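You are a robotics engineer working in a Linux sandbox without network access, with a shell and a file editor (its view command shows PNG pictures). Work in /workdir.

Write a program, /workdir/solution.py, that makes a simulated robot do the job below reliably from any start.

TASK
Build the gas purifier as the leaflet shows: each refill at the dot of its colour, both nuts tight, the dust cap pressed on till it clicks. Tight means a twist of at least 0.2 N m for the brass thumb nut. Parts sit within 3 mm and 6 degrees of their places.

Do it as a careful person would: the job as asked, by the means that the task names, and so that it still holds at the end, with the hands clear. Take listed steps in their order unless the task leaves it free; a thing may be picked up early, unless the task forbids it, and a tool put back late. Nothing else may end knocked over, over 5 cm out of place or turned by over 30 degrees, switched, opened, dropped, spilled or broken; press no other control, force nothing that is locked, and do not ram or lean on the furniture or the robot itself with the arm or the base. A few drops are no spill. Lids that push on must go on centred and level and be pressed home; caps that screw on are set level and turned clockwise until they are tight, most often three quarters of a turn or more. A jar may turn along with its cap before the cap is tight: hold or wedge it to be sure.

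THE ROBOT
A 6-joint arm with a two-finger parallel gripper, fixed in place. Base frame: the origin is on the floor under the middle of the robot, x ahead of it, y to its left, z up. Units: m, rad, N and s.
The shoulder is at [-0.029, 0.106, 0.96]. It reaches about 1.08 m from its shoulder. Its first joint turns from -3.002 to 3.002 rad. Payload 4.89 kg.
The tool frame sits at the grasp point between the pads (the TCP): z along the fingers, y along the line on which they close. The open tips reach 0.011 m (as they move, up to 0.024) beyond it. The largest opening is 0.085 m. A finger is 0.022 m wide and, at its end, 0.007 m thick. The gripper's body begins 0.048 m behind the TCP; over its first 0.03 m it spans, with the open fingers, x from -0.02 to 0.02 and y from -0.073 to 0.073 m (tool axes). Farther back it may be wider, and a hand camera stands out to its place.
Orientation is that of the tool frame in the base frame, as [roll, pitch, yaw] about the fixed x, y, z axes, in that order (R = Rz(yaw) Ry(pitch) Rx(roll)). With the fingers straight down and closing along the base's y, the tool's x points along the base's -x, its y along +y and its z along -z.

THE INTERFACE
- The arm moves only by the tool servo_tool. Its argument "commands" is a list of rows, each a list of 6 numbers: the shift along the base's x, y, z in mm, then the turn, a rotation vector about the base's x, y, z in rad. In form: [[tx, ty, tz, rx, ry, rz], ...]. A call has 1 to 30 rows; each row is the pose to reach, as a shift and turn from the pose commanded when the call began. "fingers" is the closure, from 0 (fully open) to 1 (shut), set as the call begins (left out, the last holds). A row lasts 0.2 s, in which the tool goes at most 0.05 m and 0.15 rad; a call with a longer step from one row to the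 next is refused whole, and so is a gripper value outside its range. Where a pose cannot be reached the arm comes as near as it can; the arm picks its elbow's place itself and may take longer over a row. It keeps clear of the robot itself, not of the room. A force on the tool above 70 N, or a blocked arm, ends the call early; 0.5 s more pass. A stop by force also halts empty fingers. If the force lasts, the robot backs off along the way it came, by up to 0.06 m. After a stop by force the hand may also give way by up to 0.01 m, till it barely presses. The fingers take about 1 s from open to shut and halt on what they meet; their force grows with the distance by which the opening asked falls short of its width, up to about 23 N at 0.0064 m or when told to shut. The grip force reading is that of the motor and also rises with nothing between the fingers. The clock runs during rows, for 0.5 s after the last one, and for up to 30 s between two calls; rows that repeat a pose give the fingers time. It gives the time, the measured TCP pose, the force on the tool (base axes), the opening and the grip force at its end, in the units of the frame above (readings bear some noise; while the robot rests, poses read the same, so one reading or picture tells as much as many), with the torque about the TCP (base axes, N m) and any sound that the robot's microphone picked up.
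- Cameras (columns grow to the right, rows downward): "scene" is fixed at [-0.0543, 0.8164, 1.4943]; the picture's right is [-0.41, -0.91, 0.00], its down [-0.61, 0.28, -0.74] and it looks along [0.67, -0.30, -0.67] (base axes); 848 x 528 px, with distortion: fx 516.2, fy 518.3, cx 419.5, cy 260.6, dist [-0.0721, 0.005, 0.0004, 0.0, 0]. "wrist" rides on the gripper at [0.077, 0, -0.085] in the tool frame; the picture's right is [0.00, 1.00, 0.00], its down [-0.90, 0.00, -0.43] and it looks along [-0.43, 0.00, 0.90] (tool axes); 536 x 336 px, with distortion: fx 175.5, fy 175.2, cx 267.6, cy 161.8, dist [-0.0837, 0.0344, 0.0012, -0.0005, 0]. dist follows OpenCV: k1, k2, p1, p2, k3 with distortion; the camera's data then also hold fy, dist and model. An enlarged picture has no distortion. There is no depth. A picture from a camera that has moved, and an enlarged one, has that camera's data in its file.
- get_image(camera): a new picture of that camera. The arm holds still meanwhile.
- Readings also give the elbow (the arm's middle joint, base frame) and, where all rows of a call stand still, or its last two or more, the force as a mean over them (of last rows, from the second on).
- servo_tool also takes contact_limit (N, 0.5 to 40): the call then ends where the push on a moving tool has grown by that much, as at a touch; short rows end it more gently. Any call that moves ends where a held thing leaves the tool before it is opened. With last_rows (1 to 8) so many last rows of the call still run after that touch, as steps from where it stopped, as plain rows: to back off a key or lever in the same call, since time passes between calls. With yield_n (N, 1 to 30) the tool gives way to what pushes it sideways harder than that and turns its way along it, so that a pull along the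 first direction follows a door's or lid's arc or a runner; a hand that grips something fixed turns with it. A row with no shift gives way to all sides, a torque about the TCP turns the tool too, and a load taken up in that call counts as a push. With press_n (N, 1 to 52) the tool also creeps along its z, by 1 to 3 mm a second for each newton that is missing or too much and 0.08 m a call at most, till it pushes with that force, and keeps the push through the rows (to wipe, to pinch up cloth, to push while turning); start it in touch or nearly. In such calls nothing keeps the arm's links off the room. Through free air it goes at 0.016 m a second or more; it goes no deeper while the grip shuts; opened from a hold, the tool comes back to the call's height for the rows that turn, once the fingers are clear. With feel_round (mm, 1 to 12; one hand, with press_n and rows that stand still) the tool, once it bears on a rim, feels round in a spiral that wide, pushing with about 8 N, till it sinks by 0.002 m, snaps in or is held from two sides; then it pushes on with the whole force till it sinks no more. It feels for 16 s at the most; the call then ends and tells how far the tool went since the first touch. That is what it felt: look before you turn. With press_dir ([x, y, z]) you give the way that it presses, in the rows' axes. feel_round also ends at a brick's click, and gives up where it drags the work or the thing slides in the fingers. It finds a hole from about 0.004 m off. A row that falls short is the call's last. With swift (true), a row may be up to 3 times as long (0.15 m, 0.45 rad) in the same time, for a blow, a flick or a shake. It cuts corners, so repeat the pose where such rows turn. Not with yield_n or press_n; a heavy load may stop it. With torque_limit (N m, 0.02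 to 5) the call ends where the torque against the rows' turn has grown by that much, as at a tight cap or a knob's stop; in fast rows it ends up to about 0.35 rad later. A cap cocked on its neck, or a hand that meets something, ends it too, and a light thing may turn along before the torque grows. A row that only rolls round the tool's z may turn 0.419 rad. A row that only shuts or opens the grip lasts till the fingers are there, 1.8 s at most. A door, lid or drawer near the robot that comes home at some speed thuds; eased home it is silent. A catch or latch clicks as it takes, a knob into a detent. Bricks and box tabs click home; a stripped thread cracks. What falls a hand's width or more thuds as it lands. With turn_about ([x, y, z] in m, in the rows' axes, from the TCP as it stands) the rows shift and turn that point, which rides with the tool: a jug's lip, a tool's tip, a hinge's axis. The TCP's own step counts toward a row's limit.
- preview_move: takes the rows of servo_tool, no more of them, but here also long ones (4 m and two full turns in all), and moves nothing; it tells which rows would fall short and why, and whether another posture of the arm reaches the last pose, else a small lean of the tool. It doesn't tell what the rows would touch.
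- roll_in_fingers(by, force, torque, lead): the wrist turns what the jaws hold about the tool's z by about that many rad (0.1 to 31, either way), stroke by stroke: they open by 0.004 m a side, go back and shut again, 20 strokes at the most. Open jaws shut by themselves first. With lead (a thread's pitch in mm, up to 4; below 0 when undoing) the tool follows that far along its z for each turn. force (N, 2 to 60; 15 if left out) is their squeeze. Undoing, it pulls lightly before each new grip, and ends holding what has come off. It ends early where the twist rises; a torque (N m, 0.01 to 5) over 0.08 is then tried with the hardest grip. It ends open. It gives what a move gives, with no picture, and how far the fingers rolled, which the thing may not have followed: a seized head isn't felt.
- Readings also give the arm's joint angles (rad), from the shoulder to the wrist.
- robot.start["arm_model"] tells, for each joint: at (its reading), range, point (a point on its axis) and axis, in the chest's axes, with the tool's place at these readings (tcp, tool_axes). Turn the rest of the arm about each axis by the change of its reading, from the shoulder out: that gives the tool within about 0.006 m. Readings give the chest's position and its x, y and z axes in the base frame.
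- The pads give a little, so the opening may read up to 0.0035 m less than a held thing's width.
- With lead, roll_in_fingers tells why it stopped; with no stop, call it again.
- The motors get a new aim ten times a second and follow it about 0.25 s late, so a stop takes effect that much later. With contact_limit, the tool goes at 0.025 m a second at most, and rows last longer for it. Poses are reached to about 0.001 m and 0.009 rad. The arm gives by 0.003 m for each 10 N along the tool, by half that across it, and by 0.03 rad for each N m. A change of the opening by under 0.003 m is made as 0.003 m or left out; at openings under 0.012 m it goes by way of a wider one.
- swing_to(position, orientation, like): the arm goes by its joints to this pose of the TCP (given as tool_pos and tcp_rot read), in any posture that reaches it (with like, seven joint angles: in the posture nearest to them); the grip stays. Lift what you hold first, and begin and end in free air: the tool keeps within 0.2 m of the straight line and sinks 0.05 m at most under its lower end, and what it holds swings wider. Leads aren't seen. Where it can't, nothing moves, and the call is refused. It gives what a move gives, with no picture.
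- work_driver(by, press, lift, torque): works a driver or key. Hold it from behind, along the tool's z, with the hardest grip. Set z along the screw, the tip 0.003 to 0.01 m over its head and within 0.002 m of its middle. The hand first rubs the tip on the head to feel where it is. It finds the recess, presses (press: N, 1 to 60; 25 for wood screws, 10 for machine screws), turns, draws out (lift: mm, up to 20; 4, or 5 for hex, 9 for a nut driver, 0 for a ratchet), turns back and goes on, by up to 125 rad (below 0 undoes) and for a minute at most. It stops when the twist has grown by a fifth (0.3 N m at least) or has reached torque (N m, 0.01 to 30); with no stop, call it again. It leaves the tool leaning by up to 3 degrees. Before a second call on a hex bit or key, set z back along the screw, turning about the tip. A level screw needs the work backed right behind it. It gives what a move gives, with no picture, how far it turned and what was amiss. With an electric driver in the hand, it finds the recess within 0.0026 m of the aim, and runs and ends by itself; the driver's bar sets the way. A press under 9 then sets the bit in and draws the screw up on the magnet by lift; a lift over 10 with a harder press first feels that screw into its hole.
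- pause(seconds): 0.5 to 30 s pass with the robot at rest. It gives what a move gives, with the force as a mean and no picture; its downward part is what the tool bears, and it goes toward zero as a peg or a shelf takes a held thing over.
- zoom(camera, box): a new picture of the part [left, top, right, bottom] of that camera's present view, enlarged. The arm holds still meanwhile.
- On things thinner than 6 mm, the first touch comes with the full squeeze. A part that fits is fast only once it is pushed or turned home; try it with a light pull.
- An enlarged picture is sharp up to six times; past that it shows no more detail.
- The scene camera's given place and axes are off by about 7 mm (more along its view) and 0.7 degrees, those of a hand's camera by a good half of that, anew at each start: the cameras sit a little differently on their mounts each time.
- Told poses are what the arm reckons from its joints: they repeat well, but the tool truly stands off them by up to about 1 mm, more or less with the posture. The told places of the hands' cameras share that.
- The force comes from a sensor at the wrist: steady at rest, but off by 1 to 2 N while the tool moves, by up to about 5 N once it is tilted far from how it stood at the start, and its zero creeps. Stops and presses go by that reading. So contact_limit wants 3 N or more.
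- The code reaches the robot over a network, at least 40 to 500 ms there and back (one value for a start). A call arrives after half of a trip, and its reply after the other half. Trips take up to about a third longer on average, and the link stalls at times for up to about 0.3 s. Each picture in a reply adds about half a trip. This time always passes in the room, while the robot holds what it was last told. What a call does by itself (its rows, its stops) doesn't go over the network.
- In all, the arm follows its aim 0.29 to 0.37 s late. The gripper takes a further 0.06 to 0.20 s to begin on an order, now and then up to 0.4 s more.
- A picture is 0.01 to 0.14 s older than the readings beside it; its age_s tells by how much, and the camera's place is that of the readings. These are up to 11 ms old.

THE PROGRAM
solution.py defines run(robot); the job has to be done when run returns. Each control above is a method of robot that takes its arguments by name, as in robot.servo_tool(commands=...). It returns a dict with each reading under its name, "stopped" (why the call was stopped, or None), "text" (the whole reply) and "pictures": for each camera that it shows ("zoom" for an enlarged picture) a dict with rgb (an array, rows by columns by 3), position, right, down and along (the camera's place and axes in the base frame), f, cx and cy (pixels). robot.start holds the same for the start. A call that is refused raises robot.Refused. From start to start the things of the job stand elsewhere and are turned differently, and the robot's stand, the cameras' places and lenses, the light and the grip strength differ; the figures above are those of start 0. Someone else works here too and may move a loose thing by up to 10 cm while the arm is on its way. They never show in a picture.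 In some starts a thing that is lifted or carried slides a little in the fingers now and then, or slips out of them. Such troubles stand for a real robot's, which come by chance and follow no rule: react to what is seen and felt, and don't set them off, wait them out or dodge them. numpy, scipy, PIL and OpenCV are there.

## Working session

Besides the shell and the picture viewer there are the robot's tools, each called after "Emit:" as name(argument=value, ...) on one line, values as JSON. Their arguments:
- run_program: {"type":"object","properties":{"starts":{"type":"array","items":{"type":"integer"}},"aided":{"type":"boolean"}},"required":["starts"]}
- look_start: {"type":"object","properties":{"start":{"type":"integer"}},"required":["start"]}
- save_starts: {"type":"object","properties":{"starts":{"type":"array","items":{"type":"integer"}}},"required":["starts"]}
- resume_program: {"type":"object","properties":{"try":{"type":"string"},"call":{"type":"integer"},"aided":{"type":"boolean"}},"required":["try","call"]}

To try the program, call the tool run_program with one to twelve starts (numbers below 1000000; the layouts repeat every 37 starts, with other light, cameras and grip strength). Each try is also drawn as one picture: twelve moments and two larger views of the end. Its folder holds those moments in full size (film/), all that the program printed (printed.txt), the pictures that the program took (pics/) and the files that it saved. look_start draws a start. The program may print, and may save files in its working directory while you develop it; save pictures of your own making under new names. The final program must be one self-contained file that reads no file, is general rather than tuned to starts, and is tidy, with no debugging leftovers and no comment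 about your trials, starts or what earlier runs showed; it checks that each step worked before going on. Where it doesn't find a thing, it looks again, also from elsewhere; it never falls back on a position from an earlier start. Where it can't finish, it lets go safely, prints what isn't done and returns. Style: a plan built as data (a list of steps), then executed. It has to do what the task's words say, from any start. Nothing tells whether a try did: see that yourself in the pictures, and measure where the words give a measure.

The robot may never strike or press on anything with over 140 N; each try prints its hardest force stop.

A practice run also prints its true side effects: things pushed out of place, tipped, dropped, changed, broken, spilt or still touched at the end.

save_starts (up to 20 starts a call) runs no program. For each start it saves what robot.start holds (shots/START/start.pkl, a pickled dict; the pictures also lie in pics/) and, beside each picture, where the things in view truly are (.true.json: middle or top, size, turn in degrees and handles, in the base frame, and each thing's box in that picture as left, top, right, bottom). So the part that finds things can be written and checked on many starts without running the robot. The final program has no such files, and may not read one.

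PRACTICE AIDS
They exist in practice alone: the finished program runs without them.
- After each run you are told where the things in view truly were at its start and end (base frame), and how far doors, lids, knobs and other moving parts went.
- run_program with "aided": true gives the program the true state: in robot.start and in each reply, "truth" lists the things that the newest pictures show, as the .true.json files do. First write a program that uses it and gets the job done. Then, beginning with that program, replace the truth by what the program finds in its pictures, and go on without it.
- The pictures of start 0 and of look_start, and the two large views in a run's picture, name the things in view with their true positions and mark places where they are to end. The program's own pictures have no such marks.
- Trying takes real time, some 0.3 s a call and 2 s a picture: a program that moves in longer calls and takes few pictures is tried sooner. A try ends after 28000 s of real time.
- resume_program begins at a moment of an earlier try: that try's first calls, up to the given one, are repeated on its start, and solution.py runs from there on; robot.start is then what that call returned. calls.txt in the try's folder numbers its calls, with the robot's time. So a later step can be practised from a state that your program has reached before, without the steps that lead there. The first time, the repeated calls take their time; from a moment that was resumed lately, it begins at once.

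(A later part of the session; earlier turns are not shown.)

```bash
cd /workdir; cat src/62_search.py src/65_scout.py
```

```text
def outline(kind, centres, axes, eye):
    """Points a little inside and a little outside the tinted body's outline, for many poses at once."""
    radius, half = kind.body[0] * MM, (kind.body[2] - kind.body[1]) / 2 * MM
    sight = unit(centres - eye)
    side = unit(cross(axes, sight) + 1e-6)
    along = cross(sight, side)
    angle = np.linspace(0, 2 * np.pi, 14, False) + np.pi / 14
    rungs = np.linspace(-0.8, 0.8, int(half / (9 * MM)))
    cos = np.r_[np.cos(angle), 0 * rungs, 0 * rungs][:, None]
    sin = np.r_[np.sin(angle), np.ones_like(rungs), -np.ones_like(rungs)][:, None]
    ends = np.r_[np.sign(np.cos(angle)), rungs, rungs][:, None]
    squash = np.abs((axes * sight).sum(1))[:, None, None] * kind.round
    spine = centres[:, None] + half * ends * axes[:, None]
    border = spine + radius * (squash * cos * along[:, None] + sin * side[:, None])
    outward = unit(cos * along[:, None] + squash * sin * side[:, None] + (cos == 0) * sin * side[:, None])
    inside = [border - 2.5 * MM * outward]
    if kind is not RING:
        inside.append(0.5 * inside[0] + 0.5 * (0.3 * centres[:, None] + 0.7 * spine))
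    return np.concatenate(inside, 1), border + 3 * MM * outward - kind.skirt * MM * (ends == -1) * axes[:, None]


def contrast(kind, views, centres, axes):
    """By how much the tint inside the outline exceeds that around it, as a mean over the views."""
    total, count = np.zeros(len(centres)), np.zeros(len(centres))
    for view in views:
        means, weight = [], 1
        for points in outline(kind, centres, axes, view.eye):
            pixels = view.project(points)
            shown = view.shows(pixels)
            means.append((pick_pixels(view.tint(kind.tint), pixels) * shown).sum(1) / (shown.sum(1) + 1e-6))
            weight = weight * ramp(shown.mean(1), 0.3, 0.9)
        total, count = total + weight * (means[0] - means[1]), count + weight
    return total / np.maximum(count, min(len(views), 2) * 0.6)


def resting_poses(kind, values, top):
    """Centres and axes for rows of (x, y, height of the lowest point, heading, tilt)."""
    axes = Rotation.from_euler("yz", values[:, [4, 3]]).as_matrix()
    sunk = (axes[:, 2] @ (kind.corners - kind.centre).T).min(1)
    return np.c_[values[:, :2], top + values[:, 2] - sunk], axes


def climb(kind, views, start, spread, top, highest):
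    """Hill climbing on the contrast, by random tries that gather where the best ones lay."""
    chance, mean, shape = np.random.default_rng(0), np.array(start, float), np.diag(spread)
    for _ in range(3 * np.count_nonzero(spread) - 3):
        tries = mean + chance.normal(size=(70, len(shape))) @ shape
        tries[:, 2] = np.clip(tries[:, 2], 0, highest)
        centres, axes = resting_poses(kind, tries, top)
        scores = contrast(kind, views, centres, axes @ kind.axis)
        best = np.argsort(-scores)[:10]
        shape = np.r_[0.55 * shape, 0.27 * (tries[best] - mean)]
        mean = tries[best].mean(0)
    centres, axes = resting_poses(kind, mean[None], top)
    return scores[best].mean(), frame(centres[0] - axes[0] @ kind.centre, axes[0])


def guesses(kind, views, seed, top, highest, standing):
    """Poses near the seed that explain the tint: (contrast, pose, whether it rests flat)."""
    reach = 0.2 * min(kind.extent, 60 * MM) + 2 * MM

    def search(tilt, leeway, ceiling, headings):
        starts = np.array([(*(seed + along * MM * heading(yaw * DEG))[:2], ceiling / 2, yaw * DEG, tilt * DEG)
                           for yaw in headings for along in ([0] if kind.round else range(-100, 101, 10))])
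        centres, axes = resting_poses(kind, starts, top)
        start = starts[np.argmax(contrast(kind, views, centres, axes @ kind.axis))]
        swivel = 0 if len(headings) == 1 else 0.2 if kind.round else 0.06
        spread = (reach, reach, ceiling / 3, swivel, leeway)
        return *climb(kind, views, start, spread, top, ceiling), not leeway

    around, low = range(0, 360, 15), highest - 6 * MM
    if not kind.round:
        return [search(0, 0.02, highest, range(0, 180, 5))] if standing else []
    if standing:
        return [search(0, 0, highest, [0])]
    found = [search(90, 0, low, around), search(60 if kind.height > 0.05 else 25, 0.3, low, around)]
    for score, pose, flat in found[:]:
        over = turned(pose, turn(np.pi * pose[:3, 1]), apply(pose, kind.centre))
        if not kind.either_end and apply(over, kind.corners)[:, 2].min() > top - 4 * MM:
            found.append((score, over, flat))
    return found


def seeds(kind, views, chart, known, highest):
    """Points apart from the known things where the views agree on a patch of the kind's tint, the plainest first."""
    radius = kind.body[0] * MM
    heights = np.arange(min(radius, kind.centre[2]), kind.centre[2] + highest, 12 * MM)
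    maps = []
    for height in heights:
        agreed = chart.agreed(views, lambda view: view.tint(kind.tint), height)
        width = (radius if kind.round else 3 * radius) / chart.cell
        maps.append(cv2.GaussianBlur(agreed, (0, 0), 0.7 * width) - cv2.GaussianBlur(agreed, (0, 0), 1.6 * width))
    best, level = np.max(maps, 0), np.argmax(maps, 0)
    rows, columns = np.nonzero((best == ndimage.maximum_filter(best, int(2 * width) + 1)) & (best > 0.03))
    order = np.argsort(-best[rows, columns])
    return [seed for seed in chart.point(rows, columns, heights[level[rows, columns]])[order]
            if all(thing.kind.distance(apply(inverse(thing.pose), seed)) > 3 * MM for thing in known)]


def sharpen(thing, views, others, flat, shift=3 * MM, lift=3 * MM, tilt=0.08):
    """Fits a thing's edges; returns the share of them that is borne out. Flat things keep their tilt."""
    if not thing.kind.round:
        turns, axes = (tilt / 4, tilt / 4, 0.04), thing.pose[:3, :3]
    elif flat:
        turns, axes = (0, 0, tilt * (abs(thing.pose[2, 2]) < 0.5)), np.eye(3)
    else:
        turns, axes = (tilt, tilt, 0), thing.pose[:3, :3]
    freedom = Freedom(thing, (shift, shift, lift, *turns), thing.middle, turn_axes=axes)
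    return fit(views, [thing], [freedom], 2.5 * MM, others)


def overlap(a, b):
    """Whether the core of b lies partly within a."""
    core = b.kind.middle + (0.35 if b.kind.short else 0.7) * (b.kind.skin - b.kind.middle)
    return a.kind.distance(apply(inverse(a.pose) @ b.pose, core)).min() < 0


def rate(thing, views):
    kind = thing.kind
    return contrast(kind, views, apply(thing.pose, kind.centre)[None], (thing.pose[:3, :3] @ kind.axis)[None])[0]


def identify(kind, views, seed, known, top, highest):
    """The likeliest thing of the kind near the seed, and how sure it is: contrast and edges, up to 1 each."""
    best, least = (0.0, None), 0.25
    for standing in True, False:
        options = guesses(kind, views, seed, top, highest, standing) if best[0] < 1.6 else []
        least = max([least, *(option[0] - 0.2 for option in options)])
        for score, pose, flat in options:
            if score >= least:
                thing = Thing(kind, pose)
                share = [sharpen(thing, views, known, flat) for _ in range(1 if flat else 3)][-1]
                sunk = max(top - thing.corners[:, 2].min() - 2 * MM, 0)
                sureness = rate(thing, views) + share - 0.15 * (kind.round and not flat) - 30 * sunk
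                thing.note = (round(score, 2), round(share, 2), flat)
                best = max(best, (sureness, thing), key=lambda pair: pair[0])
    return best


def tumbled(thing, views, known):
    """A short thing in the pose that its edges fit best, of all in which it may have come to rest, and how sure that is."""
    kind, centre = thing.kind, apply(thing.pose, thing.kind.centre)

    def refined(pose, turns):
        trial = Thing(kind, pose)
        freedom = Freedom(trial, (3 * MM,) * 3 + (turns, turns, 0), centre, turn_axes=pose[:3, :3])
        return fit(views, [trial], [freedom], 3.5 * MM, known) + rate(trial, views) / 2 + 0.05 * (not turns), trial.pose

    slants = [turn(yaw * DEG * Z) @ turn(tilt * DEG * Y) for tilt, step in ((0, 360), (20, 60), (42, 36), (65, 30), (90, 24))
              for yaw in range(0, 180 if tilt == 90 else 360, step)]
    poses = [frame(centre - axes @ kind.centre, axes) for axes in slants]
    level, tries = refined(poses[0], 0), [refined(thing.pose, 0.1)]
    if level[0] < max(tries[0][0], 1.15):
        tries += [refined(pose, 0.2) for pose in poses]
        for count in 6, 2:
            tries = [refined(pose, 0.1) for _, pose in sorted(tries, key=lambda pair: -pair[0])[:count]]
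    sureness, pose = max(level, *tries, key=lambda pair: pair[0])
    return sureness, Thing(kind, right_way_up(kind, pose, views, known) if kind.telltales else pose)


def right_way_up(kind, pose, views, known):
    """The pose, or the same turned end for end, whichever the telltale edges speak for."""
    marked = replace(kind, drawn=[], marks=kind.telltales)

    def evidence(trial):
        found = [edges for view in views if (edges := find_edges(view, Thing(marked, trial), 1 * MM, known))]
        return 5 * trial[2, 2] + sum(np.sum(edges.weights * (np.abs(edges.misses()) < 2) - 0.4) for edges in found)

    over = turned(pose, turn(np.pi * pose[:3, 1]), apply(pose, kind.centre))
    log("ends", evidence(pose), evidence(over))
    return max(pose, over, key=evidence)


def find_parts(kind, count, views, chart, known, highest=18 * MM):
    """Things of the kind that are none of the known ones, the surest first, with how sure they are."""
    found = []
    for seed in seeds(kind, views, chart, known, highest)[:count + 4]:
        near = [view for view in views if view.shows(view.project(seed))]
        sureness, thing = identify(kind, near, seed, known, chart.pose[2, 3], highest)
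        if sureness > 0.7 and not any(overlap(other, thing) for other in known):
            rivals = [pair for pair in found if overlap(pair[1], thing)]
            if all(sureness > pair[0] for pair in rivals):
                found = [pair for pair in found if pair not in rivals] + [(sureness, thing)]
        if sum(pair[0] > 1.3 for pair in found) >= count:
            break
    return sorted(found, key=lambda pair: -pair[0])


# ---------------------------------------------------------------------------------------------
# Looking over the bench
# ---------------------------------------------------------------------------------------------

STOCK = ((BAR, 1), (RING, 3), (CAP, 1), (NUT, 2), (FRIT, 3), *((kind, 1) for kind in REFILLS), (HEAD, 3), (SLEEVE, 3))
SWEEP_HEIGHT, LOOK_HEIGHT = 0.42, 0.30
NEAR, FAR = 25 * MM, 130 * MM       # how far around its last place a thing is sought


def padded(points, by):
    return np.concatenate([points + by * step for step in (X, -X, Y, -Y)])


class Scout:
    """Finds the base and the parts, and takes the arm about among them."""

    def __init__(self, robot):
        self.robot, self.arm = robot, Arm(robot)
        self.wrist, self.scene = Camera(self.arm, "wrist"), Camera(self.arm, "scene")
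        self.bench = self.base = None
        self.hunches = []                   # where parts that the last sweep has missed may be
        self.load = self.grip = None        # the part in the fingers, and the tool's pose in its frame

    def go(self, *way, **options):
        stopped = self.arm.move(*way, **options)
        if stopped:
            raise Trouble(stopped)

    def travel(self, tool, opening=None):
        self.go(*self.bench.route(self.arm.tool, tool, max(self.arm.opening, opening or 0), self.load, self.grip),
                opening=opening)

    def zone(self, point):
        """A frame at the point whose y leads away from the robot."""
        return frame(point, axes_from(cross(point - self.arm.linkage.root, Z), Z))

    def station(self, zone, eye, tilt):
        """The tool's pose with its camera at a place in the zone, on the robot's side."""
        return self.wrist.tool_for(apply(zone, eye), bearing(-zone[:3, 1]), tilt)

    def rise_to(self, tool):
        """Goes to a pose high over the bench, and never lower on the way than it is."""
        self.go(shifted(self.arm.tool, max(tool[2, 3] - self.arm.tool[2, 3], 0) * Z), tool, rest=2)

    def sightings(self):
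        """Pictures in which to seek the base: the scene camera's, then the hand's from along the bench."""
        tiles = [np.array([x, y]) for y in (0.5, 0.75, 0.25) for x in (0.5, 0.25, 0.75)]
        yield self.scene.crop(tiles[0], 1)
        for tile in tiles:
            yield self.scene.crop(tile, 0.5)
        root = self.arm.linkage.root
        ahead = bearing(apply(self.scene.mount, Z) - root)
        for aside in (0, 25, -25, 50, -50):
            zone = self.zone(root + 0.7 * heading(ahead + aside * DEG))
            self.rise_to(self.station(zone, (0, -0.08, 0.22), 0))
            for tile in tiles[0], tiles[6]:
                view = self.wrist.crop(tile, 0.5)
                self.wrist.balance(view.rgb)
                yield view

    def calibrate(self, base):
        """Finds how the hand's camera sits and just where the base stands; tells whether five views agree on it."""
        self.base, self.wrist.pose, dot = base, np.eye(4), apply(base.pose, DOTS[1])
        home = bearing(self.arm.linkage.root - dot)
        tools = [frame(dot + 0.24 * Z, axes_from(heading(home + side * DEG), -Z)) for side in (110, 0, -110)]
        for side, lean in (home - 60 * DEG, 40 * DEG), (home + 40 * DEG, -2 * DEG):
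            eye = dot + 0.36 * (np.sin(lean) * heading(side) + np.cos(lean) * Z)
            tools.append(self.wrist.tool_for(eye, side, lean - 25 * DEG))
        self.rise_to(tools[0])
        view = self.wrist.shoot(padded(apply(base.pose, DOTS), 0.09))
        self.wrist.balance(view.rgb)
        pose = sight_base(view)
        log("first", pose is not None, view=view)
        base.pose = base.pose if pose is None else pose
        views = []
        for tool in tools:
            self.go(tool, rest=2)
            views.append(self.wrist.shoot(padded(apply(base.pose, DOTS), 25 * MM)))
            log("calview", view=views[-1])
        seen = [(view, view.project(apply(pose, DOTS[:2])))
                for view, pose in zip(views, map(sight_base, views)) if pose is not None]
        if len(seen) < 2:
            return False

        def freedoms():
            return [Freedom(self.wrist, (0.005,) * 3 + (0.01,) * 3, np.zeros(3)),
                    Freedom(base, (0.02, 0.02, 0.02, 0, 0, 0.1), base.middle)]

        solve(lambda: np.concatenate([(view.project(apply(base.pose, DOTS[:2])) - at).ravel() for view, at in seen]),
              freedoms(), np.zeros(10), lambda miss: 1 / (1 + (miss / 5) ** 2), 6)
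        share = fit(views, [base], freedoms(), 1.5 * MM)
        log("cal", share, base.pose[2, 3] / MM, self.wrist.pose[:3, 3] / MM, turn_vector(self.wrist.pose[:3, :3]) / MM, view=views[0], things=[base])
        return share > 0.7

    def spot(self, kind, count, views, chart, highest=18 * MM):
        """Up to so many unmapped parts of the kind on the chart or, where some are missing, on the base's plate."""
        found = find_parts(kind, count, views, chart, self.bench.things, highest)[:count]
        if len(found) < count:
            plate = Chart(self.base.pose @ frame(np.array([0, ROW, PLATE - 1]) * MM), (0.15, 0.07))
            found += find_parts(kind, count - len(found), views, plate, self.bench.things + [part for _, part in found])
        log("spot", kind.name, [(round(s, 2), np.round(t.middle / MM), round(np.arccos(np.clip(t.pose[2, 2], -1, 1)) / DEG)) for s, t in found])
        return [part for _, part in found[:count]]

    def sweep(self, highest=18 * MM):
        """Looks along the bench in two rows, and maps what stands on it and all the loose parts."""
        bench, near, far = self.bench, [], []
        zone = self.zone(np.r_[self.base.middle[:2], bench.top])
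        self.rise_to(self.station(zone, (-0.4, -0.16, SWEEP_HEIGHT), 0))
        for along in np.linspace(-0.4, 0.4, 5):
            self.go(self.station(zone, (along, -0.16, SWEEP_HEIGHT), 0))
            near.append(self.wrist.crop(np.array([0.5, 0.31]), 0.6))
            log("near", view=near[-1])
        for along in np.linspace(0.44, -0.44, 9):
            self.go(self.station(zone, (along, -0.06, SWEEP_HEIGHT), 18 * DEG))
            far.append(self.wrist.crop(np.array([0.5, 0.38]), 0.55))
            log("far", view=far[-1])
        views, chart = near + far, Chart(zone, (0.62, 0.33))
        self.wrist.balance(*(view.rgb for view in views))
        bench.clutter, bench.boards, bench.bare = find_clutter(far, zone), find_boards(views, chart), find_bare(views, chart)
        fixed, bench.things = [thing for thing in bench.things if thing.built_in], []
        for thing in fixed:
            bench.add(thing)
        for kind, count in STOCK:
            count -= sum(thing.kind is kind for thing in fixed)
            for part in self.spot(kind, count, views, chart, highest) if count else []:
                bench.add(part)
        self.hunches = [Thing(kind, frame(seed - kind.centre)) for kind, count in STOCK
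                        if sum(thing.kind is kind for thing in bench.things) < count
                        for seed in seeds(kind, views, chart, bench.things, highest)[:3]]
        bench.things.sort(key=lambda thing: (not thing.upright, norm(thing.middle - bench.linkage.root)))

    def survey(self):
        for view in self.sightings():
            pose = sight_base(view)
            log("sight", pose is not None, view=view)
            if pose is not None and self.calibrate(Thing(BASE, pose, built_in=True)):
                self.bench = Bench(self.arm.linkage, self.base.pose[2, 3] - 1 * MM)
                self.bench.add(self.base)
                return self.sweep()
        raise Trouble("the base is nowhere to be seen")

    def see_base(self, margin=15 * MM):
        """Takes up where the base stands now, with all that is built on it; tells whether its dots were seen."""
        before = self.base.pose
        view = self.wrist.shoot(padded(apply(before, DOTS), margin))
        if self.load:
            self.load.pose = self.arm.tool @ inverse(self.grip)
        for pose in before, sight_base(view):
            if pose is None:
                continue
            ray = view.eye - apply(pose, DOTS[1])
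            base = Thing(BASE, shifted(pose, ray * (before[2, 3] - pose[2, 3]) / ray[2]))
            freedom = Freedom(base, (3 * MM, 3 * MM, 0.5 * MM, 0, 0, 0.03), base.middle)
            share = fit([view], [base], [freedom], 2.5 * MM, [t for t in self.bench.things if t is not self.base])
            log("base", share, dots_shown(view, base.pose), (inverse(before) @ base.pose)[:3, 3] / MM, bearing((inverse(before) @ base.pose)[:3, 0]) / MM, view=view, things=[base])
            if share > 0.6 and np.median(dots_shown(view, base.pose)) > 0.4:
                for thing in self.bench.things:
                    if thing.built_in:
                        thing.pose = base.pose @ inverse(before) @ thing.pose
                self.base.pose = base.pose
                return True
        return False

    def follow_base(self):
        """Makes sure of the base; where it is not seen from here, looks from higher up and from other sides."""
        if self.see_base():
            return
        dot = apply(self.base.pose, DOTS[1])
        past_bar = 0.16 if self.load and self.load.kind is BAR else 0
        for aside in (0, 50, -50, 110, -110):
            side = bearing(-self.base.pose[:3, 1]) + aside * DEG
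            eye = dot + 0.44 * Z + 0.1 * heading(side) + past_bar * heading(side - np.copysign(np.pi / 2, aside))
            tool = self.wrist.tool_for(eye, side, 0)
            if self.bench.room(tool, self.arm.opening, self.bench.obstacles(self.load), AMPLE) >= AMPLE:
                self.travel(tool)
                if self.see_base(FAR) and self.see_base():
                    return
        raise Trouble("the base is not to be seen")

    def look_round(self, points):
        """Three pictures of the points, from well apart."""
        middle, views, obstacles = points.mean(0), [], self.bench.obstacles()
        zone = self.zone(np.r_[middle[:2], self.bench.top])
        first = np.sign(apply(inverse(zone), self.arm.tool[:3, 3])[0]) or 1
        for aside, back in (0.11 * first, 0.02), (0, 0.17), (-0.11 * first, 0.02):
            height = max(LOOK_HEIGHT, middle[2] - self.bench.top + 0.2)
            tools = (self.station(zone, (aside, -back - more, height + up),
                                  max(np.arctan((back + more) / (height + up)) - 12 * DEG, 0))
                     for up in (0, 0.08) for more in (0, 0.05, -0.05, 0.1, -0.1, 0.15, 0.2))
            tool = next((t for t in tools if self.bench.room(t, FULL_OPENING, obstacles, AMPLE) >= AMPLE), None)
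            if tool is not None:
                self.travel(tool, FULL_OPENING)
                views.append(self.wrist.shoot(points))
                log("round", view=views[-1])
        return views

    def seek(self, part, margin):
        """The part as it is now seen within the margin of its place on the map, which it replaces; or None."""
        kind, bench, radius = part.kind, self.bench, part.kind.extent + margin
        views = self.look_round(padded(part.corners, margin))
        bench.forget(part)
        low = part.corners[:, 2].min()
        floor = low - 9 * MM if margin == NEAR and low > bench.top + 20 * MM else bench.top
        chart = Chart(frame(np.r_[part.middle[:2], floor]), (radius, radius))
        if len(views) < 2:
            return None
        found = self.spot(kind, 1, views, chart)
        if kind.short and margin == NEAR:
            sureness, thing = tumbled((found or [part])[0], views, bench.things)
            log("tumbled", sureness)
            found = [thing] if sureness > 0.8 and not any(overlap(other, thing) for other in bench.things) else []
        for thing in found:
            log("seek", kind.name, getattr(thing, "note", ""), (thing.middle - part.middle) / MM, (thing.corners[:, 2].min() - bench.top) / MM, np.arccos(np.clip(thing.pose[2, 2], -1, 1)) / DEG, view=views[1], things=[thing])
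            bench.add(thing)
            bench.put_first(thing)
            return thing
        log("seek", kind.name, "not found")
        return None

    def locate(self, kind, doubts):
        """A loose part of the kind, freshly seen from close by. The more doubts, the wider the first look."""
        for highest in (18 * MM, 36 * MM, None):
            for known in self.bench.loose(kind) + [t for t in self.hunches if t.kind is kind] if doubts < 2 else []:
                part = None if doubts else self.seek(known, NEAR)
                if not part and (part := self.seek(known, FAR)):
                    part = self.seek(part, NEAR)
                if part:
                    return part
            if highest:
                self.sweep(36 * MM if doubts > 2 else highest)
                doubts = 0
        raise Trouble(f"no loose {kind.name} is to be seen")
```

```bash
cd /workdir; cat src/70_handler.py
```

```text
# ---------------------------------------------------------------------------------------------
# Taking parts up and setting them down
# ---------------------------------------------------------------------------------------------

PERCH = 15.5 * MM           # how high over the bench top a ring lies on its holder


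class Handler(Scout):
    """Takes loose parts up, keeps track of them in the fingers, and sets them down."""

    def __init__(self, robot):
        super().__init__(robot)
        self.first_grip = self.taken_from = None

    def touch_down(self, tool, force=4, pace=2.5 * MM):
        """Moves toward the pose till something resists; returns how far short of it the hand has stayed."""
        stopped = self.arm.move(tool, shift=pace, contact_limit=force)
        if stopped and "left the tool" in stopped:
            raise Trouble(stopped)
        return norm((tool - self.arm.tool)[:3, 3]) if stopped else 0.0

    def back_off(self, distance=45 * MM):
        self.arm.move(self.arm.tool @ frame(-distance * Z), shift=15 * MM)

    def hover(self, part, tool, opening):
        """Brings the open fingers before that pose and looks at the part; returns the change in the part's pose."""
        kind = part.kind
        depth = min(fingertip(opening) - apply(inverse(tool), part.corners)[:, 2].min(), 30 * MM)
        self.travel(tool @ frame(-(depth + 20 * MM) * Z), opening)
        view, seen = self.wrist.shoot(padded(part.corners, 10 * MM)), Thing(kind, part.pose)
        swivel = 0 if kind.round and abs(part.pose[2, 2]) > 0.99 else 0.03
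        freedom = Freedom(seen, (3 * MM, 3 * MM, 0.5 * MM, 0, 0, swivel), seen.middle)
        share = fit([view], [seen], [freedom], 3 * MM, [thing for thing in self.bench.things if thing is not part])
        log("hover", share, rate(seen, [view]), (seen.middle - part.middle) / MM, view=view, things=[seen])
        if share < 0.3 or rate(seen, [view]) < 0.2:
            raise Trouble(f"the {kind.name} is not where it was seen")
        change, part.pose = seen.pose @ inverse(part.pose), seen.pose
        self.go(change @ tool @ frame(-(depth + 3 * MM) * Z), rest=0)
        return change

    def reach_round(self, part, taken, grip):
        """Lowers the open fingers round the part. A ring is so thin that they feel for what it lies on."""
        kind, tool = part.kind, taken @ grip
        if kind is RING:
            short = self.touch_down(shifted(tool, -8 * MM * Z), 3)
            leeway, rise = 6.8 * MM + part.middle[2] - apply(taken, kind.middle)[2], 1.5 * MM
        else:
            short = self.touch_down(tool, 4, 4 * MM)
            leeway, rise = 4 * MM, fingertip(kind.hold.width * MM) - fingertip(open_width(kind))
        log("down", short / MM)
        if short > leeway:
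            raise Trouble(f"the fingers met something on their way to the {kind.name}")
        if short:       # the fingertips reach farther as they shut
            self.arm.move(shifted(self.arm.tool, rise * Z))

    def pick(self, part, carry):
        kind = part.kind
        taken = self.hover(part, carry.taken @ carry.grip, open_width(kind)) @ carry.taken
        self.bench.failed.append(taken @ carry.grip)
        self.reach_round(part, taken, carry.grip)
        self.arm.set_fingers(0)
        log("grip", self.arm.opening / MM, self.arm.reply["grasp_force"], self.arm.force)
        if abs(self.arm.opening / MM - kind.hold.width) > 2.2:
            self.arm.set_fingers(open_width(kind))
            raise Trouble(f"the fingers did not close on the {kind.name}")
        self.bench.failed.pop()
        if kind is not RING:
            self.bench.add_holder(part)
        self.take_hold(part, taken)
        self.go(shifted(self.arm.tool, 20 * MM * Z), shift=8 * MM, rest=0)
        if not self.holding():
            raise Trouble(f"the {kind.name} has not come up")

    def take_hold(self, part, pose):
        """Notes the grip; the shutting pads have set the part square between them."""
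        local = Thing(part.kind, inverse(self.arm.tool) @ pose)
        axis = local.pose[:3, :3] @ part.kind.axis
        local.pose = shifted(turned(local.pose, swing(axis, unit(axis * [1, 0, 1])), local.middle), -local.middle * Y)
        self.load, self.taken_from = part, pose
        self.grip = self.first_grip = inverse(local.pose)

    def on_holder(self, part):
        """Whether it is a ring that sits on its holder, whose lip fills its bore."""
        return (part.kind is RING and abs(part.pose[2, 2]) > np.cos(5 * DEG)
                and abs(part.corners[:, 2].min() - self.bench.top - PERCH) < 4 * MM)

    def unseat(self, ring):
        """Tips a ring up on its holder's lip and pushes it off onto the board; tells whether there was room."""
        bench, opening, grip = self.bench, open_width(RING), top_grip(RING, higher=-4)
        around = bench.obstacles(ring)
        bench.add_holder(ring)
        obstacles = bench.obstacles(ring)
        standing = KDTree(obstacles.data[obstacles.data[:, 2] > bench.top + BOARD])

        def awkwardness(tool):
            """The cost of pushing the ring along the tool's -y, and of taking it up there."""
            spot = ring.middle - 40 * MM * tool[:3, 1] - 7 * MM * Z
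            there = shifted(tool, spot - ring.middle + 4 * MM * Z)
            room = max(bench.room(turned(there, turn(angle * DEG * Z), spot), opening, obstacles) for angle in (65, 90, 115))
            return (min(bench.strain(shifted(tool, 4 * MM * Z - 46 * MM * tool[:3, 1]), opening, around, 0.1), 40) / 3
                    + 10 * (1 - max(room, 0) / AMPLE) ** 2 + 500 * max(22 * MM - standing.query(spot)[0], 0)
                    + max(215 - np.sum(norm(bench.boards - spot) < 50 * MM), 0) / 7)

        pose, _ = bench.easiest(ring, spins(RING, ring.pose), grip, obstacles, liking=awkwardness)
        if pose is None:
            return False
        pose = self.hover(ring, pose @ grip, opening) @ pose
        tool = pose @ grip
        high = tool[:3, 1]
        self.touch_down(tool, 5, 6 * MM)
        self.arm.set_fingers(36 * MM)
        tipped = turned(self.arm.tool, turn(10 * DEG * cross(high, Z)), ring.middle - 17 * MM * high)
        self.arm.move(shifted(tipped, -1 * MM * high), shifted(tipped, -6.5 * MM * high), shift=3 * MM)
        self.arm.set_fingers(opening)
        over = frame(ring.middle + (3.3 * MM + fingertip(opening)) * Z, tool[:3, :3])
        self.arm.move(shifted(over, -3 * MM * high))
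        self.arm.move(shifted(over, -46 * MM * high), shift=22 * MM)
        self.go(shifted(self.arm.tool, 30 * MM * Z))
        ring.pose = shifted(ring.pose, -36 * MM * high - 7 * MM * Z)
        return True

    def shove(self, part):
        """Pushes a short part along or over with the shut fingers; tells whether there was a way to."""
        found = part.kind.short and self.bench.best_shove(part)
        if not found:
            return False
        tool, stroke = found
        tool = self.hover(part, tool, 0) @ tool
        short = self.touch_down(shifted(tool, -3 * MM * Z), 3)
        log("shoving", short / MM, stroke / MM)
        if short > 7 * MM:
            raise Trouble(f"the fingers met something beside the {part.kind.name}")
        tool = shifted(tool, max(short - 1.5 * MM, 0) * Z)
        self.arm.move(tool)
        self.arm.move(shifted(tool, stroke), shift=4 * MM, contact_limit=4)
        part.pose = shifted(part.pose, (self.arm.tool - tool)[:3, 3] - 7 * MM * unit(stroke))
        log("shoved", (self.arm.tool - tool)[:3, 3] / MM, self.arm.force)
        self.go(shifted(self.arm.tool, 40 * MM * Z - 5 * MM * unit(stroke)))
        return True

    def restage(self, part):
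        """Moves a part to a bare spot, upright if it can be; tells whether there was a way to."""
        carry = self.bench.way_round(part)
        log("stage", carry and (carry.cost, round(np.arctan2(carry.grip[0, 2], -carry.grip[2, 2]) / DEG), [round(angle_between(-Z, (p @ carry.grip)[:3, 2]) / DEG) for p in (carry.taken, carry.left)], carry.left[2, 2], np.round(carry.left[:3, 3] / MM), apply(inverse(carry.grip), part.kind.centre) / MM))
        if carry:
            self.pick(part, carry)
            self.set_down(carry.left)
        return bool(carry)

    def make_room(self, part):
        """Moves the loose part that stands most in the way of this one; tells whether there was any."""
        def gap(other):
            return other.kind.distance(apply(inverse(other.pose), part.middle + np.outer([0, 0.03, 0.06], Z))).min()

        others = [other for other in self.bench.things if other is not part and not other.built_in
                  and other.kind is not RING and gap(other) < 70 * MM]
        for other in sorted(others, key=gap)[:2]:
            other = self.seek(other, NEAR)
            moved = other and self.restage(other)
            self.bench.put_first(part)
            if moved:
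                return True
        return False

    def holding(self):
        return bool(self.load) and self.arm.opening > (self.load.kind.hold.width - 4) * MM

    def measure_load(self):
        """Finds how the part sits in the fingers, where it may have slid or swung; tells whether it is seen."""
        if not self.holding():
            raise Trouble(f"the {self.load.kind.name} has slipped out")
        kind, tool = self.load.kind, self.arm.tool
        if kind is RING:        # it need only drop round the spigot
            return True
        taken, axes = Thing(kind, tool @ inverse(self.first_grip)), tool[:3, :3]
        view = self.wrist.shoot(padded(np.r_[taken.corners, taken.corners - 10 * MM * Z], 5 * MM))
        pads = apply(tool, (fingertip(self.arm.opening) - 5 * MM) * Z)

        def attempt(slide, angle):
            part = Thing(kind, shifted(turned(taken.pose, turn(angle * axes[:, 1]), pads), -slide * Z))
            shifts = (0.7 * MM, 0.7 * MM, 2 * MM) if slide else (1.5 * MM, 0.7 * MM, 0.5 * MM)
            turns = (0.005, 0.04 if angle else 0.01, 0.005)
            share = fit([view], [part], [Freedom(part, shifts + turns, pads, axes, axes)], 2 * MM)
            return share - 0.03 * bool(slide) - 3 * slide - 0.4 * abs(angle), part.pose

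        tries = [attempt(slide * MM, 0) for slide in range(0, 16, 3)]
        if max(share for share, _ in tries) < 0.6:
            tries += [attempt(slide * MM, angle * DEG) for slide in (0, 4, 8) for angle in (5, -5, 10, -10, 17, -17)]
        share, pose = max(tries, key=lambda pair: pair[0])
        log("load", share, np.array([t[0] for t in tries[:6]]), (Thing(kind, pose).middle - taken.middle) @ axes / MM, turn_vector(pose[:3, :3] @ taken.pose[:3, :3].T) @ axes / DEG, self.arm.opening / MM, view=view, things=[Thing(kind, pose)])
        if share > 0.25:
            self.grip = inverse(pose) @ tool
        return share > 0.25

    def let_go(self):
        part, self.load = self.load, None
        part.pose = self.arm.tool @ inverse(self.grip)
        self.arm.set_fingers(open_width(part.kind))
        self.back_off()
        self.bench.put_first(part)
        return part

    def set_down(self, place):
        """Leaves the held part in that pose, lowering it till it touches."""
        self.travel(shifted(place, 30 * MM * Z) @ self.grip)
        self.measure_load()
        self.go(shifted(place, 12 * MM * Z) @ self.grip, shift=10 * MM)
        short = self.touch_down(shifted(place, -(FALL + 6 * MM) * Z) @ self.grip, 3)
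        log("set", short / MM)
        self.let_go()

    def put_aside(self):
        """Sets the held part down on a bare spot, or where it was taken from, or else right below."""
        part, bench = self.load, self.bench
        self.go(shifted(self.arm.tool, 40 * MM * Z), shift=10 * MM)
        obstacles = bench.obstacles(part)
        for places in bench.free_places(part), [self.taken_from], bench.free_places(part, 90):
            place, _ = bench.easiest(part, places, self.grip, obstacles)
            if place is not None:
                return self.set_down(place)
        self.touch_down(shifted(self.arm.tool, (bench.top - self.arm.tool[2, 3]) * Z), 3, 5 * MM)
        self.let_go()

    def empty_hand(self):
        """Leaves the hand empty, open and drawn back; tells whether a part has fallen from it."""
        for _ in range(3):
            if self.holding():
                with suppress(Trouble, self.robot.Refused):
                    self.put_aside()
        fallen, self.load = self.load is not None, None
        with suppress(self.robot.Refused):
            self.arm.set_fingers(min(self.arm.opening + 2 * PLAY, FULL_OPENING))
            self.back_off()
        return fallen
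```

```bash
cd /workdir; cat src/75_builder.py src/80_plan.py src/90_run.py src/dev_run.py src/dev_log.py
```

```text
# ---------------------------------------------------------------------------------------------
# Building the parts in
# ---------------------------------------------------------------------------------------------

ATTEMPTS = 7
SEATED = 2.5                # mm that a part may stand over its seat
TWIST = 0.28                # N m on each nut
PITCH = 1.0                 # mm, of the studs' thread


@dataclass(frozen=True)
class Step:
    """A part, its seat on the base in mm, and the way in which it goes on."""
    title: str
    kind: Kind
    seat: tuple
    entry: float            # the height at which it first meets what it goes on
    action: object


class Builder(Handler):
    """Carries out the steps. Heights are those of a part's underside over the bench top, in mm."""

    def __init__(self, robot):
        super().__init__(robot)
        self.seat = None        # the held part's pose on the base

    def carry_out(self, step):
        doubts = 0
        for _ in range(ATTEMPTS):
            try:
                if not self.built_in(step):
                    self.fetch(step, doubts)
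                    self.bring(step)
                return step.action(self, step)
            except (Trouble, self.robot.Refused) as trouble:
                print(f"{step.title}: {trouble}")
                log("TROUBLE", trouble)
                doubts = max(doubts + 1, 2 * self.empty_hand())
        raise Trouble(f"{ATTEMPTS} attempts have failed")

    def built_in(self, step):
        """The part that is on the step's seat, or None."""
        seat = apply(self.base.pose, np.array(step.seat) * MM + step.kind.middle)
        return next((thing for thing in self.bench.things
                     if thing.kind is step.kind and thing.built_in and norm(thing.middle - seat) < 25 * MM), None)

    def seats(self, step):
        """The poses in which the part may be let go."""
        height = step.entry if step.kind is RING else step.seat[2]
        return spins(step.kind, self.base.pose @ frame(np.array([*step.seat[:2], height]) * MM))

    def blindness(self, tool):
        """The cost of a hand whose camera stands away from the base's dots."""
        return 1.5 * (1 + tool[:3, 0] @ self.base.pose[:3, 1])

    def fetch(self, step, doubts):
        """Takes a part up in a grip with which it can go on; one that lies badly is first moved till it lies well."""
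        for _ in range(7):
            part, doubts = self.locate(step.kind, doubts), 0
            if self.on_holder(part):
                remedies = self.unseat, self.make_room
            elif len(self.bench.failures(part.middle)) > 1 and self.shove(part):
                continue
            elif carry := self.bench.best_carry(part, top_grips(part.kind), self.seats(step), self.blindness):
                log("carry", carry.cost, round(np.arcsin(carry.grip[0, 2]) / DEG), round(bearing((inverse(self.base.pose) @ carry.left @ carry.grip)[:3, 0]) / DEG))
                self.seat = inverse(self.base.pose) @ carry.left
                return self.pick(part, carry)
            else:
                remedies = self.restage, self.shove, self.make_room
            if not any(remedy(part) for remedy in remedies):
                break
        self.bench.put_last(part)
        raise Trouble(f"there is no room to grip the {part.kind.name}")

    def hand_at(self, height):
        """The tool's pose with the held part over its seat."""
        return self.base.pose @ shifted(self.seat, (height * MM - self.seat[2, 3]) * Z) @ self.grip

    def height(self):
        return (inverse(self.base.pose) @ self.arm.tool @ inverse(self.grip))[2, 3] / MM

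    def bring(self, step):
        """Carries the part high over its seat, and turns the hand as the base now needs it."""
        high = max(CARRY_HEIGHT / MM, step.entry + 30)
        before = shifted(self.hand_at(high), -(40 if step.kind.round else 100) * MM * self.base.pose[:3, 1])
        self.travel(before if self.arm.linkage.solve(shifted(before, 20 * MM * Z)) else self.hand_at(high))
        self.follow_base()
        self.measure_load()
        seat, _ = self.bench.easiest(self.load, self.seats(step), self.grip, self.bench.obstacles(self.load),
                                     liking=self.blindness)
        if seat is None:
            raise Trouble("there is no room for the hand at the seat")
        self.seat = inverse(self.base.pose) @ seat
        self.travel(self.hand_at(high))

    def line_up(self, height):
        """Holds the part at that height and right over its seat, by a close look at both."""
        self.go(self.hand_at(height + 8), shift=25 * MM)
        self.measure_load()
        kind = self.load.kind
        if kind is not BAR:     # which hides the dots
            self.see_base()
        foot = kind.corners[kind.corners[:, 2] < MM]
        for _ in range(5):
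            self.go(self.hand_at(height), shift=4 * MM)
            miss = apply((self.hand_at(height) - self.arm.tool) @ inverse(self.grip), foot)
            log("miss", norm(miss[:, :2]).max() / MM, np.ptp(miss[:, 2]) / MM)
            if norm(miss[:, :2]).max() < (0.8 if kind.round else 0.5) * MM:
                break
        log("lined", (inverse(self.base.pose @ frame(self.seat[:3, 3])) @ self.arm.tool @ inverse(self.grip))[:3, 3] / MM)

    def lower(self, height):
        """Lowers the part toward that height till it bears on something; returns how far over it it has stayed."""
        self.touch_down(shifted(self.arm.tool, (height - 4 - self.height()) * MM * Z))
        log("lower", (inverse(self.base.pose @ frame(self.seat[:3, 3])) @ self.arm.tool @ inverse(self.grip))[:3, 3] / MM, self.arm.force, self.arm.torque)
        return self.height() - height

    def insert(self, step, height):
        """Lowers the part onto what it goes on, down to that height; where it meets a rim, it feels for the hole."""
        for _ in range(3):
            self.line_up(step.entry + 3)
            if self.lower(height) < SEATED:
                return
            self.arm.press(8, feel_round=2.5)
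            log("feel", self.arm.reply["text"].split("chest axes")[1][50:])
            if self.lower(height) < SEATED:
                return
        if self.height() > step.entry - 4:
            raise Trouble(f"the {step.kind.name} does not go on")

    def leave(self):
        """Lets the part go on its seat."""
        part = self.let_go()
        part.pose, part.built_in = self.base.pose @ self.seat, True
        return part

    def feel_top(self, part, tool):
        """How far the part stands over its seat, as the fingertips feel its top from that pose."""
        self.go(shifted(tool, 20 * MM * Z), opening=part.kind.hold.gap * MM, rest=3)
        self.touch_down(shifted(tool, -7.5 * MM * Z), 4, 4 * MM)
        log("top", (self.arm.tool[2, 3] - tool[2, 3]) / MM, self.arm.force)
        return (self.arm.tool[2, 3] - tool[2, 3]) / MM

    def tamp(self, part, force=8):
        """Feels whether the part sits on its seat, and pushes it down where it stands proud."""
        kind, here = part.kind, self.arm.tool
        gap = kind.hold.gap * MM
        tool = frame(apply(part.pose, kind.hold.top * MM * Z) - fingertip(gap) * here[:3, 2], here[:3, :3])
        tool = shifted(tool, min(11 * MM, kind.hold.width * MM / 2) * np.tan(angle_between(-Z, here[:3, 2])) * Z)
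        proud = self.feel_top(part, tool)
        for circling in 1, 2:
            if proud > SEATED:
                self.arm.press(force, 10, circling * MM)
                proud = self.feel_top(part, tool)
        self.go(shifted(tool, 30 * MM * Z))
        if not -2 * SEATED < proud < SEATED:
            part.pose, part.built_in = shifted(part.pose, max(proud, 0) * MM / 2 * Z), False
            raise Trouble(f"the top of the {kind.name} is {proud:+.0f} mm off")

    def lay_on(self, step):
        self.insert(step, step.seat[2])
        self.tamp(self.leave())

    def press_on(self, step):
        """Presses the cap on till it clicks."""
        clicks = self.arm.clicks
        self.insert(step, step.entry - 2)
        for force, options in (14, {}), (19, {}), (19, {"feel_round": 2}):
            if self.arm.clicks == clicks:
                self.arm.press(force, **options)
                log("press", self.height(), self.arm.force)
        if self.arm.clicks == clicks and self.height() > step.entry - 4:
            raise Trouble("the dust cap does not go on")
        part = self.leave()
        if self.arm.clicks == clicks:
            self.tamp(part, 26)

    def see_ring(self, ring, seat):
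        """Takes up how the ring lies on the boss, cocked to any side or level at any height; tells whether it is seated."""
        self.see_base()
        seat = self.base.pose @ seat
        view, middle = self.wrist.shoot(padded(apply(seat, RING.corners), 18 * MM)), apply(seat, RING.middle)

        def attempt(tilt, high, up):
            seen = Thing(RING, shifted(turned(seat, turn(tilt * cross(high, Z)), middle), up * Z - 9 * MM * np.sin(tilt) * high))
            spread = ((3 * MM, 3 * MM, 1 * MM, 0.1, 0.1, 0) if tilt else
                      (0.5 * MM, 0.5 * MM, 2 * MM, 0.1, 0.1, 0) if up else (0.5 * MM,) * 3 + (0.02, 0.02, 0))
            shares = [fit([view], [seen], [Freedom(seen, spread, seen.middle)], (3 if up else 1.5) * MM, [self.base])
                      for _ in range(2)]
            return shares[-1] + rate(seen, [view]) + 0.03 * (not up), seen.pose

        tries = [attempt(0, X, up * MM) for up in (0, 5, 10)]
        tries += [attempt(22 * DEG, heading(angle * DEG), 7.5 * MM) for angle in range(0, 360, 45)]
        sureness, pose = max(tries, key=lambda pair: pair[0])
        log("ring", sureness, (apply(inverse(seat) @ pose, RING.middle) - RING.middle) / MM, angle_between(Z, pose[:3, 2]) / DEG, bearing(-(inverse(view.tool) @ pose)[:3, 2]) / DEG, view=view, things=[Thing(RING, pose)])
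        if sureness < 0.9:
            raise Trouble("the seal ring has not landed on its boss")
        ring.pose = pose
        return sureness > 1.55 and pose[2, 2] > np.cos(4 * DEG) and ring.middle[2] < middle[2] + 2 * MM

    def settle(self, ring, seat):
        """Draws a cocked ring to the middle of its boss, and pushes it down."""
        seat, obstacles = self.base.pose @ seat, self.bench.obstacles(ring)
        off = (ring.middle - seat[:3, 3]) * [1, 1, 0]

        def cost(option):
            tool, aside = option
            return (self.blindness(tool) + angle_between(tool[:3, 0], self.arm.tool[:3, 0]) / 2 - norm(aside) / MM
                    + sum(self.bench.strain(shifted(tool, by), open_width(RING), obstacles, 0.16) for by in (0 * off, aside)))

        tool, aside = min(((pose @ top_grip(RING), off * min(1, most * MM / norm(off)))
                           for pose in spins(RING, seat)[:36] for most in (7, 3, 0)), key=cost)
        if cost((tool, aside)) == np.inf:
            raise Trouble("there is no room for the hand at the seal ring")
        log("settle", bearing((inverse(seat) @ tool)[:3, 0]) / DEG, [self.bench.room(shifted(tool, by), open_width(RING), obstacles) / MM for by in (0 * off, aside)])
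        self.travel(shifted(tool, aside + 30 * MM * Z), open_width(RING))
        self.touch_down(shifted(tool, aside), 4, 5 * MM)
        self.arm.set_fingers(37.5 * MM)
        log("hoop", self.arm.opening / MM, self.arm.reply["grasp_force"], (self.arm.tool - tool)[:3, 3] / MM)
        self.arm.move(shifted(self.arm.tool, (tool - self.arm.tool)[:3, 3] * [1, 1, 0] + 0.7 * MM * unit(off)), shift=2 * MM, contact_limit=3)
        log("drawn", (self.arm.tool - tool)[:3, 3] / MM, self.arm.force)
        self.arm.set_fingers(46 * MM)
        tool = shifted(tool, (fingertip(26 * MM) - fingertip(RING.hold.width * MM) - 0.2 * MM) * Z)
        self.arm.move(shifted(tool, 30 * MM * Z))
        for gap, height in (22, BOSS_TOP - PLATE - 0.5), (30, 5):
            self.arm.set_fingers(gap * MM)
            self.arm.move(shifted(tool, (height - 3) * MM * Z), shift=4 * MM, contact_limit=6)
            log("tamp", gap, (self.arm.tool - tool)[2, 3] / MM - height, self.arm.force)
            for force in 6, 8:
                if self.arm.tool[2, 3] > tool[2, 3] + (height + 0.5) * MM:
                    self.arm.press(force, 8, 1 * MM)
                    log("tamp2", gap, (self.arm.tool - tool)[2, 3] / MM - height, self.arm.force)
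            self.arm.move(shifted(tool, 22 * MM * Z))
        self.arm.move(shifted(tool, 50 * MM * Z), opening=open_width(RING))

    def drop_on(self, step):
        """Drops a ring round the spigot, and settles it on the boss till it is seen to lie flat."""
        self.line_up(step.entry)
        ring, seat = self.let_go(), frame(np.array(step.seat) * MM)
        for _ in range(7):
            if self.see_ring(ring, seat):
                ring.pose, ring.built_in = self.base.pose @ seat, True
                return
            self.settle(ring, seat)
        raise Trouble("the seal ring does not go down round its boss")

    def see_nut(self, nut):
        """Takes up where the nut is on its stud; returns how far over its seat it stands, or None if it is not there."""
        view, tries = self.wrist.shoot(padded(nut.corners, 15 * MM)), []
        for up in range(0, 20, 4):
            seen = Thing(NUT, shifted(self.base.pose @ self.seat, up * MM * Z))
            tries.append((fit([view], [seen], [Freedom(seen, (1 * MM, 1 * MM, 3 * MM, 0, 0, 0), seen.middle)], 3 * MM), seen.pose))
        share, pose = max(tries, key=lambda pair: pair[0])
        log("nut", share, (inverse(self.base.pose) @ pose)[:3, 3] / MM, (inverse(self.base.pose) @ self.arm.tool)[:3, 3] / MM, view=view, things=[Thing(NUT, pose)])
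        if share < 0.55:
            return None
        nut.pose = pose
        return (pose - self.base.pose @ self.seat)[2, 3] / MM

    def come_to_nut(self, nut):
        """Brings the open fingers over the nut on its stud, and makes sure that it is there."""
        grip = top_grip(NUT)
        for _ in range(2):
            seat, _ = self.bench.easiest(nut, spins(NUT, self.base.pose @ self.seat), grip,
                                         self.bench.obstacles(nut), liking=self.blindness)
            if seat is None:
                raise Trouble("there is no room for the hand at the thumb nut")
            self.travel(shifted(seat @ grip, 35 * MM * Z), open_width(NUT))
            if self.see_nut(nut) is not None:
                return
            self.follow_base()
        nut.built_in = False
        raise Trouble("the thumb nut is not on its stud")

    def screw_on(self, step):
        """Sets a nut on its stud, unless one is there, and turns it till it is down on the bar and tight."""
        if self.load:
            self.insert(step, step.entry - 6)
            self.leave()
        nut, self.seat = self.built_in(step), frame(np.array(step.seat) * MM)
        self.come_to_nut(nut)
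        for _ in range(8):
            place = np.r_[nut.pose[:2, 3], (self.base.pose @ self.seat @ top_grip(NUT))[2, 3]]
            self.touch_down(frame(place, axes_from(self.arm.tool[:3, 0], -Z)), 6, 5 * MM)
            tight = "twist" in (self.arm.read(self.robot.roll_in_fingers(by=31, lead=PITCH, torque=TWIST)) or "")
            log("roll", self.arm.reply["stopped"], self.arm.reply["text"].split("chest axes")[1][50:], self.arm.torque, self.arm.opening / MM)
            self.arm.set_fingers(open_width(NUT))
            proud = self.see_nut(nut)
            if proud is None:
                raise Trouble("the thumb nut is out of sight")
            if tight and proud < SEATED + 1:
                return self.back_off()
            if tight:       # it binds on the way down
                self.arm.read(self.robot.roll_in_fingers(by=-4))
        raise Trouble("the thumb nut does not come tight")

    def withdraw(self):
        """Leaves the hand empty and well clear of everything."""
        if self.load:
            self.empty_hand()
        with suppress(self.robot.Refused):
            self.arm.move(shifted(self.arm.tool, 0.08 * Z))


# ---------------------------------------------------------------------------------------------
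# The plan
# ---------------------------------------------------------------------------------------------

STATIONS = tuple(zip(("blue", "green", "black"), COLUMNS, REFILLS))
PLAN = [
    Step("dust cap on the port", CAP, (*PORT, 31), 42, Builder.press_on),
    *(Step(f"seal ring at the {colour} dot", RING, (x, ROW, 26.5), SPIGOT_TOP + 2, Builder.drop_on)
      for colour, x, _ in STATIONS),
    *(Step(f"frit at the {colour} dot", FRIT, (x, ROW, 40.5), SPIGOT_TOP, Builder.lay_on)
      for colour, x, _ in STATIONS),
    *(Step(f"{refill.name} at its dot", refill, (x, ROW, 49.5), SPIGOT_TOP, Builder.lay_on)
      for _, x, refill in STATIONS),
    *(Step(f"sleeve at the {colour} dot", SLEEVE, (x, ROW, 31.5), 122, Builder.lay_on)
      for colour, x, _ in STATIONS),
    *(Step(f"sleeve head at the {colour} dot", HEAD, (x, ROW, 125.5), 133.5, Builder.lay_on)
      for colour, x, _ in STATIONS),
    Step("clamp bar over the studs", BAR, (0, ROW, 145.5), STUD_TOP, Builder.lay_on),
    *(Step(f"thumb nut at the {colour} end", NUT, (x, ROW, 157.5), STUD_TOP, Builder.screw_on)
      for colour, x in (("blue", -108), ("black", 108))),
    Step("first thumb nut still tight", NUT, (-108, ROW, 157.5), STUD_TOP, Builder.screw_on),
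]


def run(robot):
    builder, left = Builder(robot), list(PLAN)
    try:
        builder.survey()
        while left:
            builder.carry_out(left[0])
            print(f"Done: {left.pop(0).title}")
    except (Trouble, robot.Refused) as trouble:
        print(f"Giving up: {trouble}")
        print("Not done:", "; ".join(step.title for step in left))
    builder.withdraw()

def run(robot):
    import traceback
    first=0
    if STATE: B,first=restore(robot,STATE)
    else: B=Builder(Counted(robot,robot.start))
    ROBOT[0]=B
    try:
        if not STATE: B.survey()
        for k,step in enumerate(PLAN):
            if k<first or (ONLY and k not in ONLY): continue
            log('STEP',k,step.title,'call',CALLS[0]); checkpoint(B,k)
            try: B.carry_out(step)
            except Trouble as e: print('FAILED',step.title,e); log('FAILED',step.title,e)
        checkpoint(B,k+1); log('DONE'); print('all done')
    except Exception as e:
        traceback.print_exc(); log('ERROR',repr(e))
    try: B.withdraw()
    except Exception as e: log('ERROR',repr(e))
    dump(B.robot)


import pickle, time
LOG=[]; TRUTH={}; SHOW=True; ROBOT=[None]; VIEWS=[]
_shoot=Camera.crop
def _logged(self,*a):
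    v=_shoot(self,*a); v.index=len(VIEWS)
    VIEWS.append(dict(name=self.name,tool=v.tool,opening=self.arm.opening,position=v.told[:3,3],right=v.told[:3,0],down=v.told[:3,1],along=v.told[:3,2],f=v.f,cx=v.centre[0],cy=v.centre[1]))
    return v
Camera.crop=_logged
LOGF=[None]
def log(tag,*a,view=None,things=(),only=True):
    if not only: return
    def f(x):
        if isinstance(x,np.ndarray): return '['+' '.join('%.2f'%y for y in x.ravel())+']'
        return '%.2f'%x if isinstance(x,(float,np.floating)) else str(x).replace('\n',' | ')
    if LOGF[0] is None: LOGF[0]=open('log.txt','w')
    t=ROBOT[0].arm.reply['t'] if ROBOT[0] else 0
    LOGF[0].write('%6.1f %s%s %s\n'%(t,tag,'' if view is None else '#%d'%view.index,' '.join(map(f,a)))); LOGF[0].flush()
    if view is not None: LOG.append(dict(tag=tag,view=view.index,cam=view.camera.pose,things=[(t.kind.name,t.pose) for t in things],all=[(t.kind.name,t.pose) for t in ROBOT[0].bench.things] if ROBOT[0] and ROBOT[0].bench else []))
def dump(robot):
    pickle.dump(dict(log=LOG,views=VIEWS,truth=TRUTH,start=robot.start,white=ROBOT[0].wrist.white),open('log.pkl','wb'))
```

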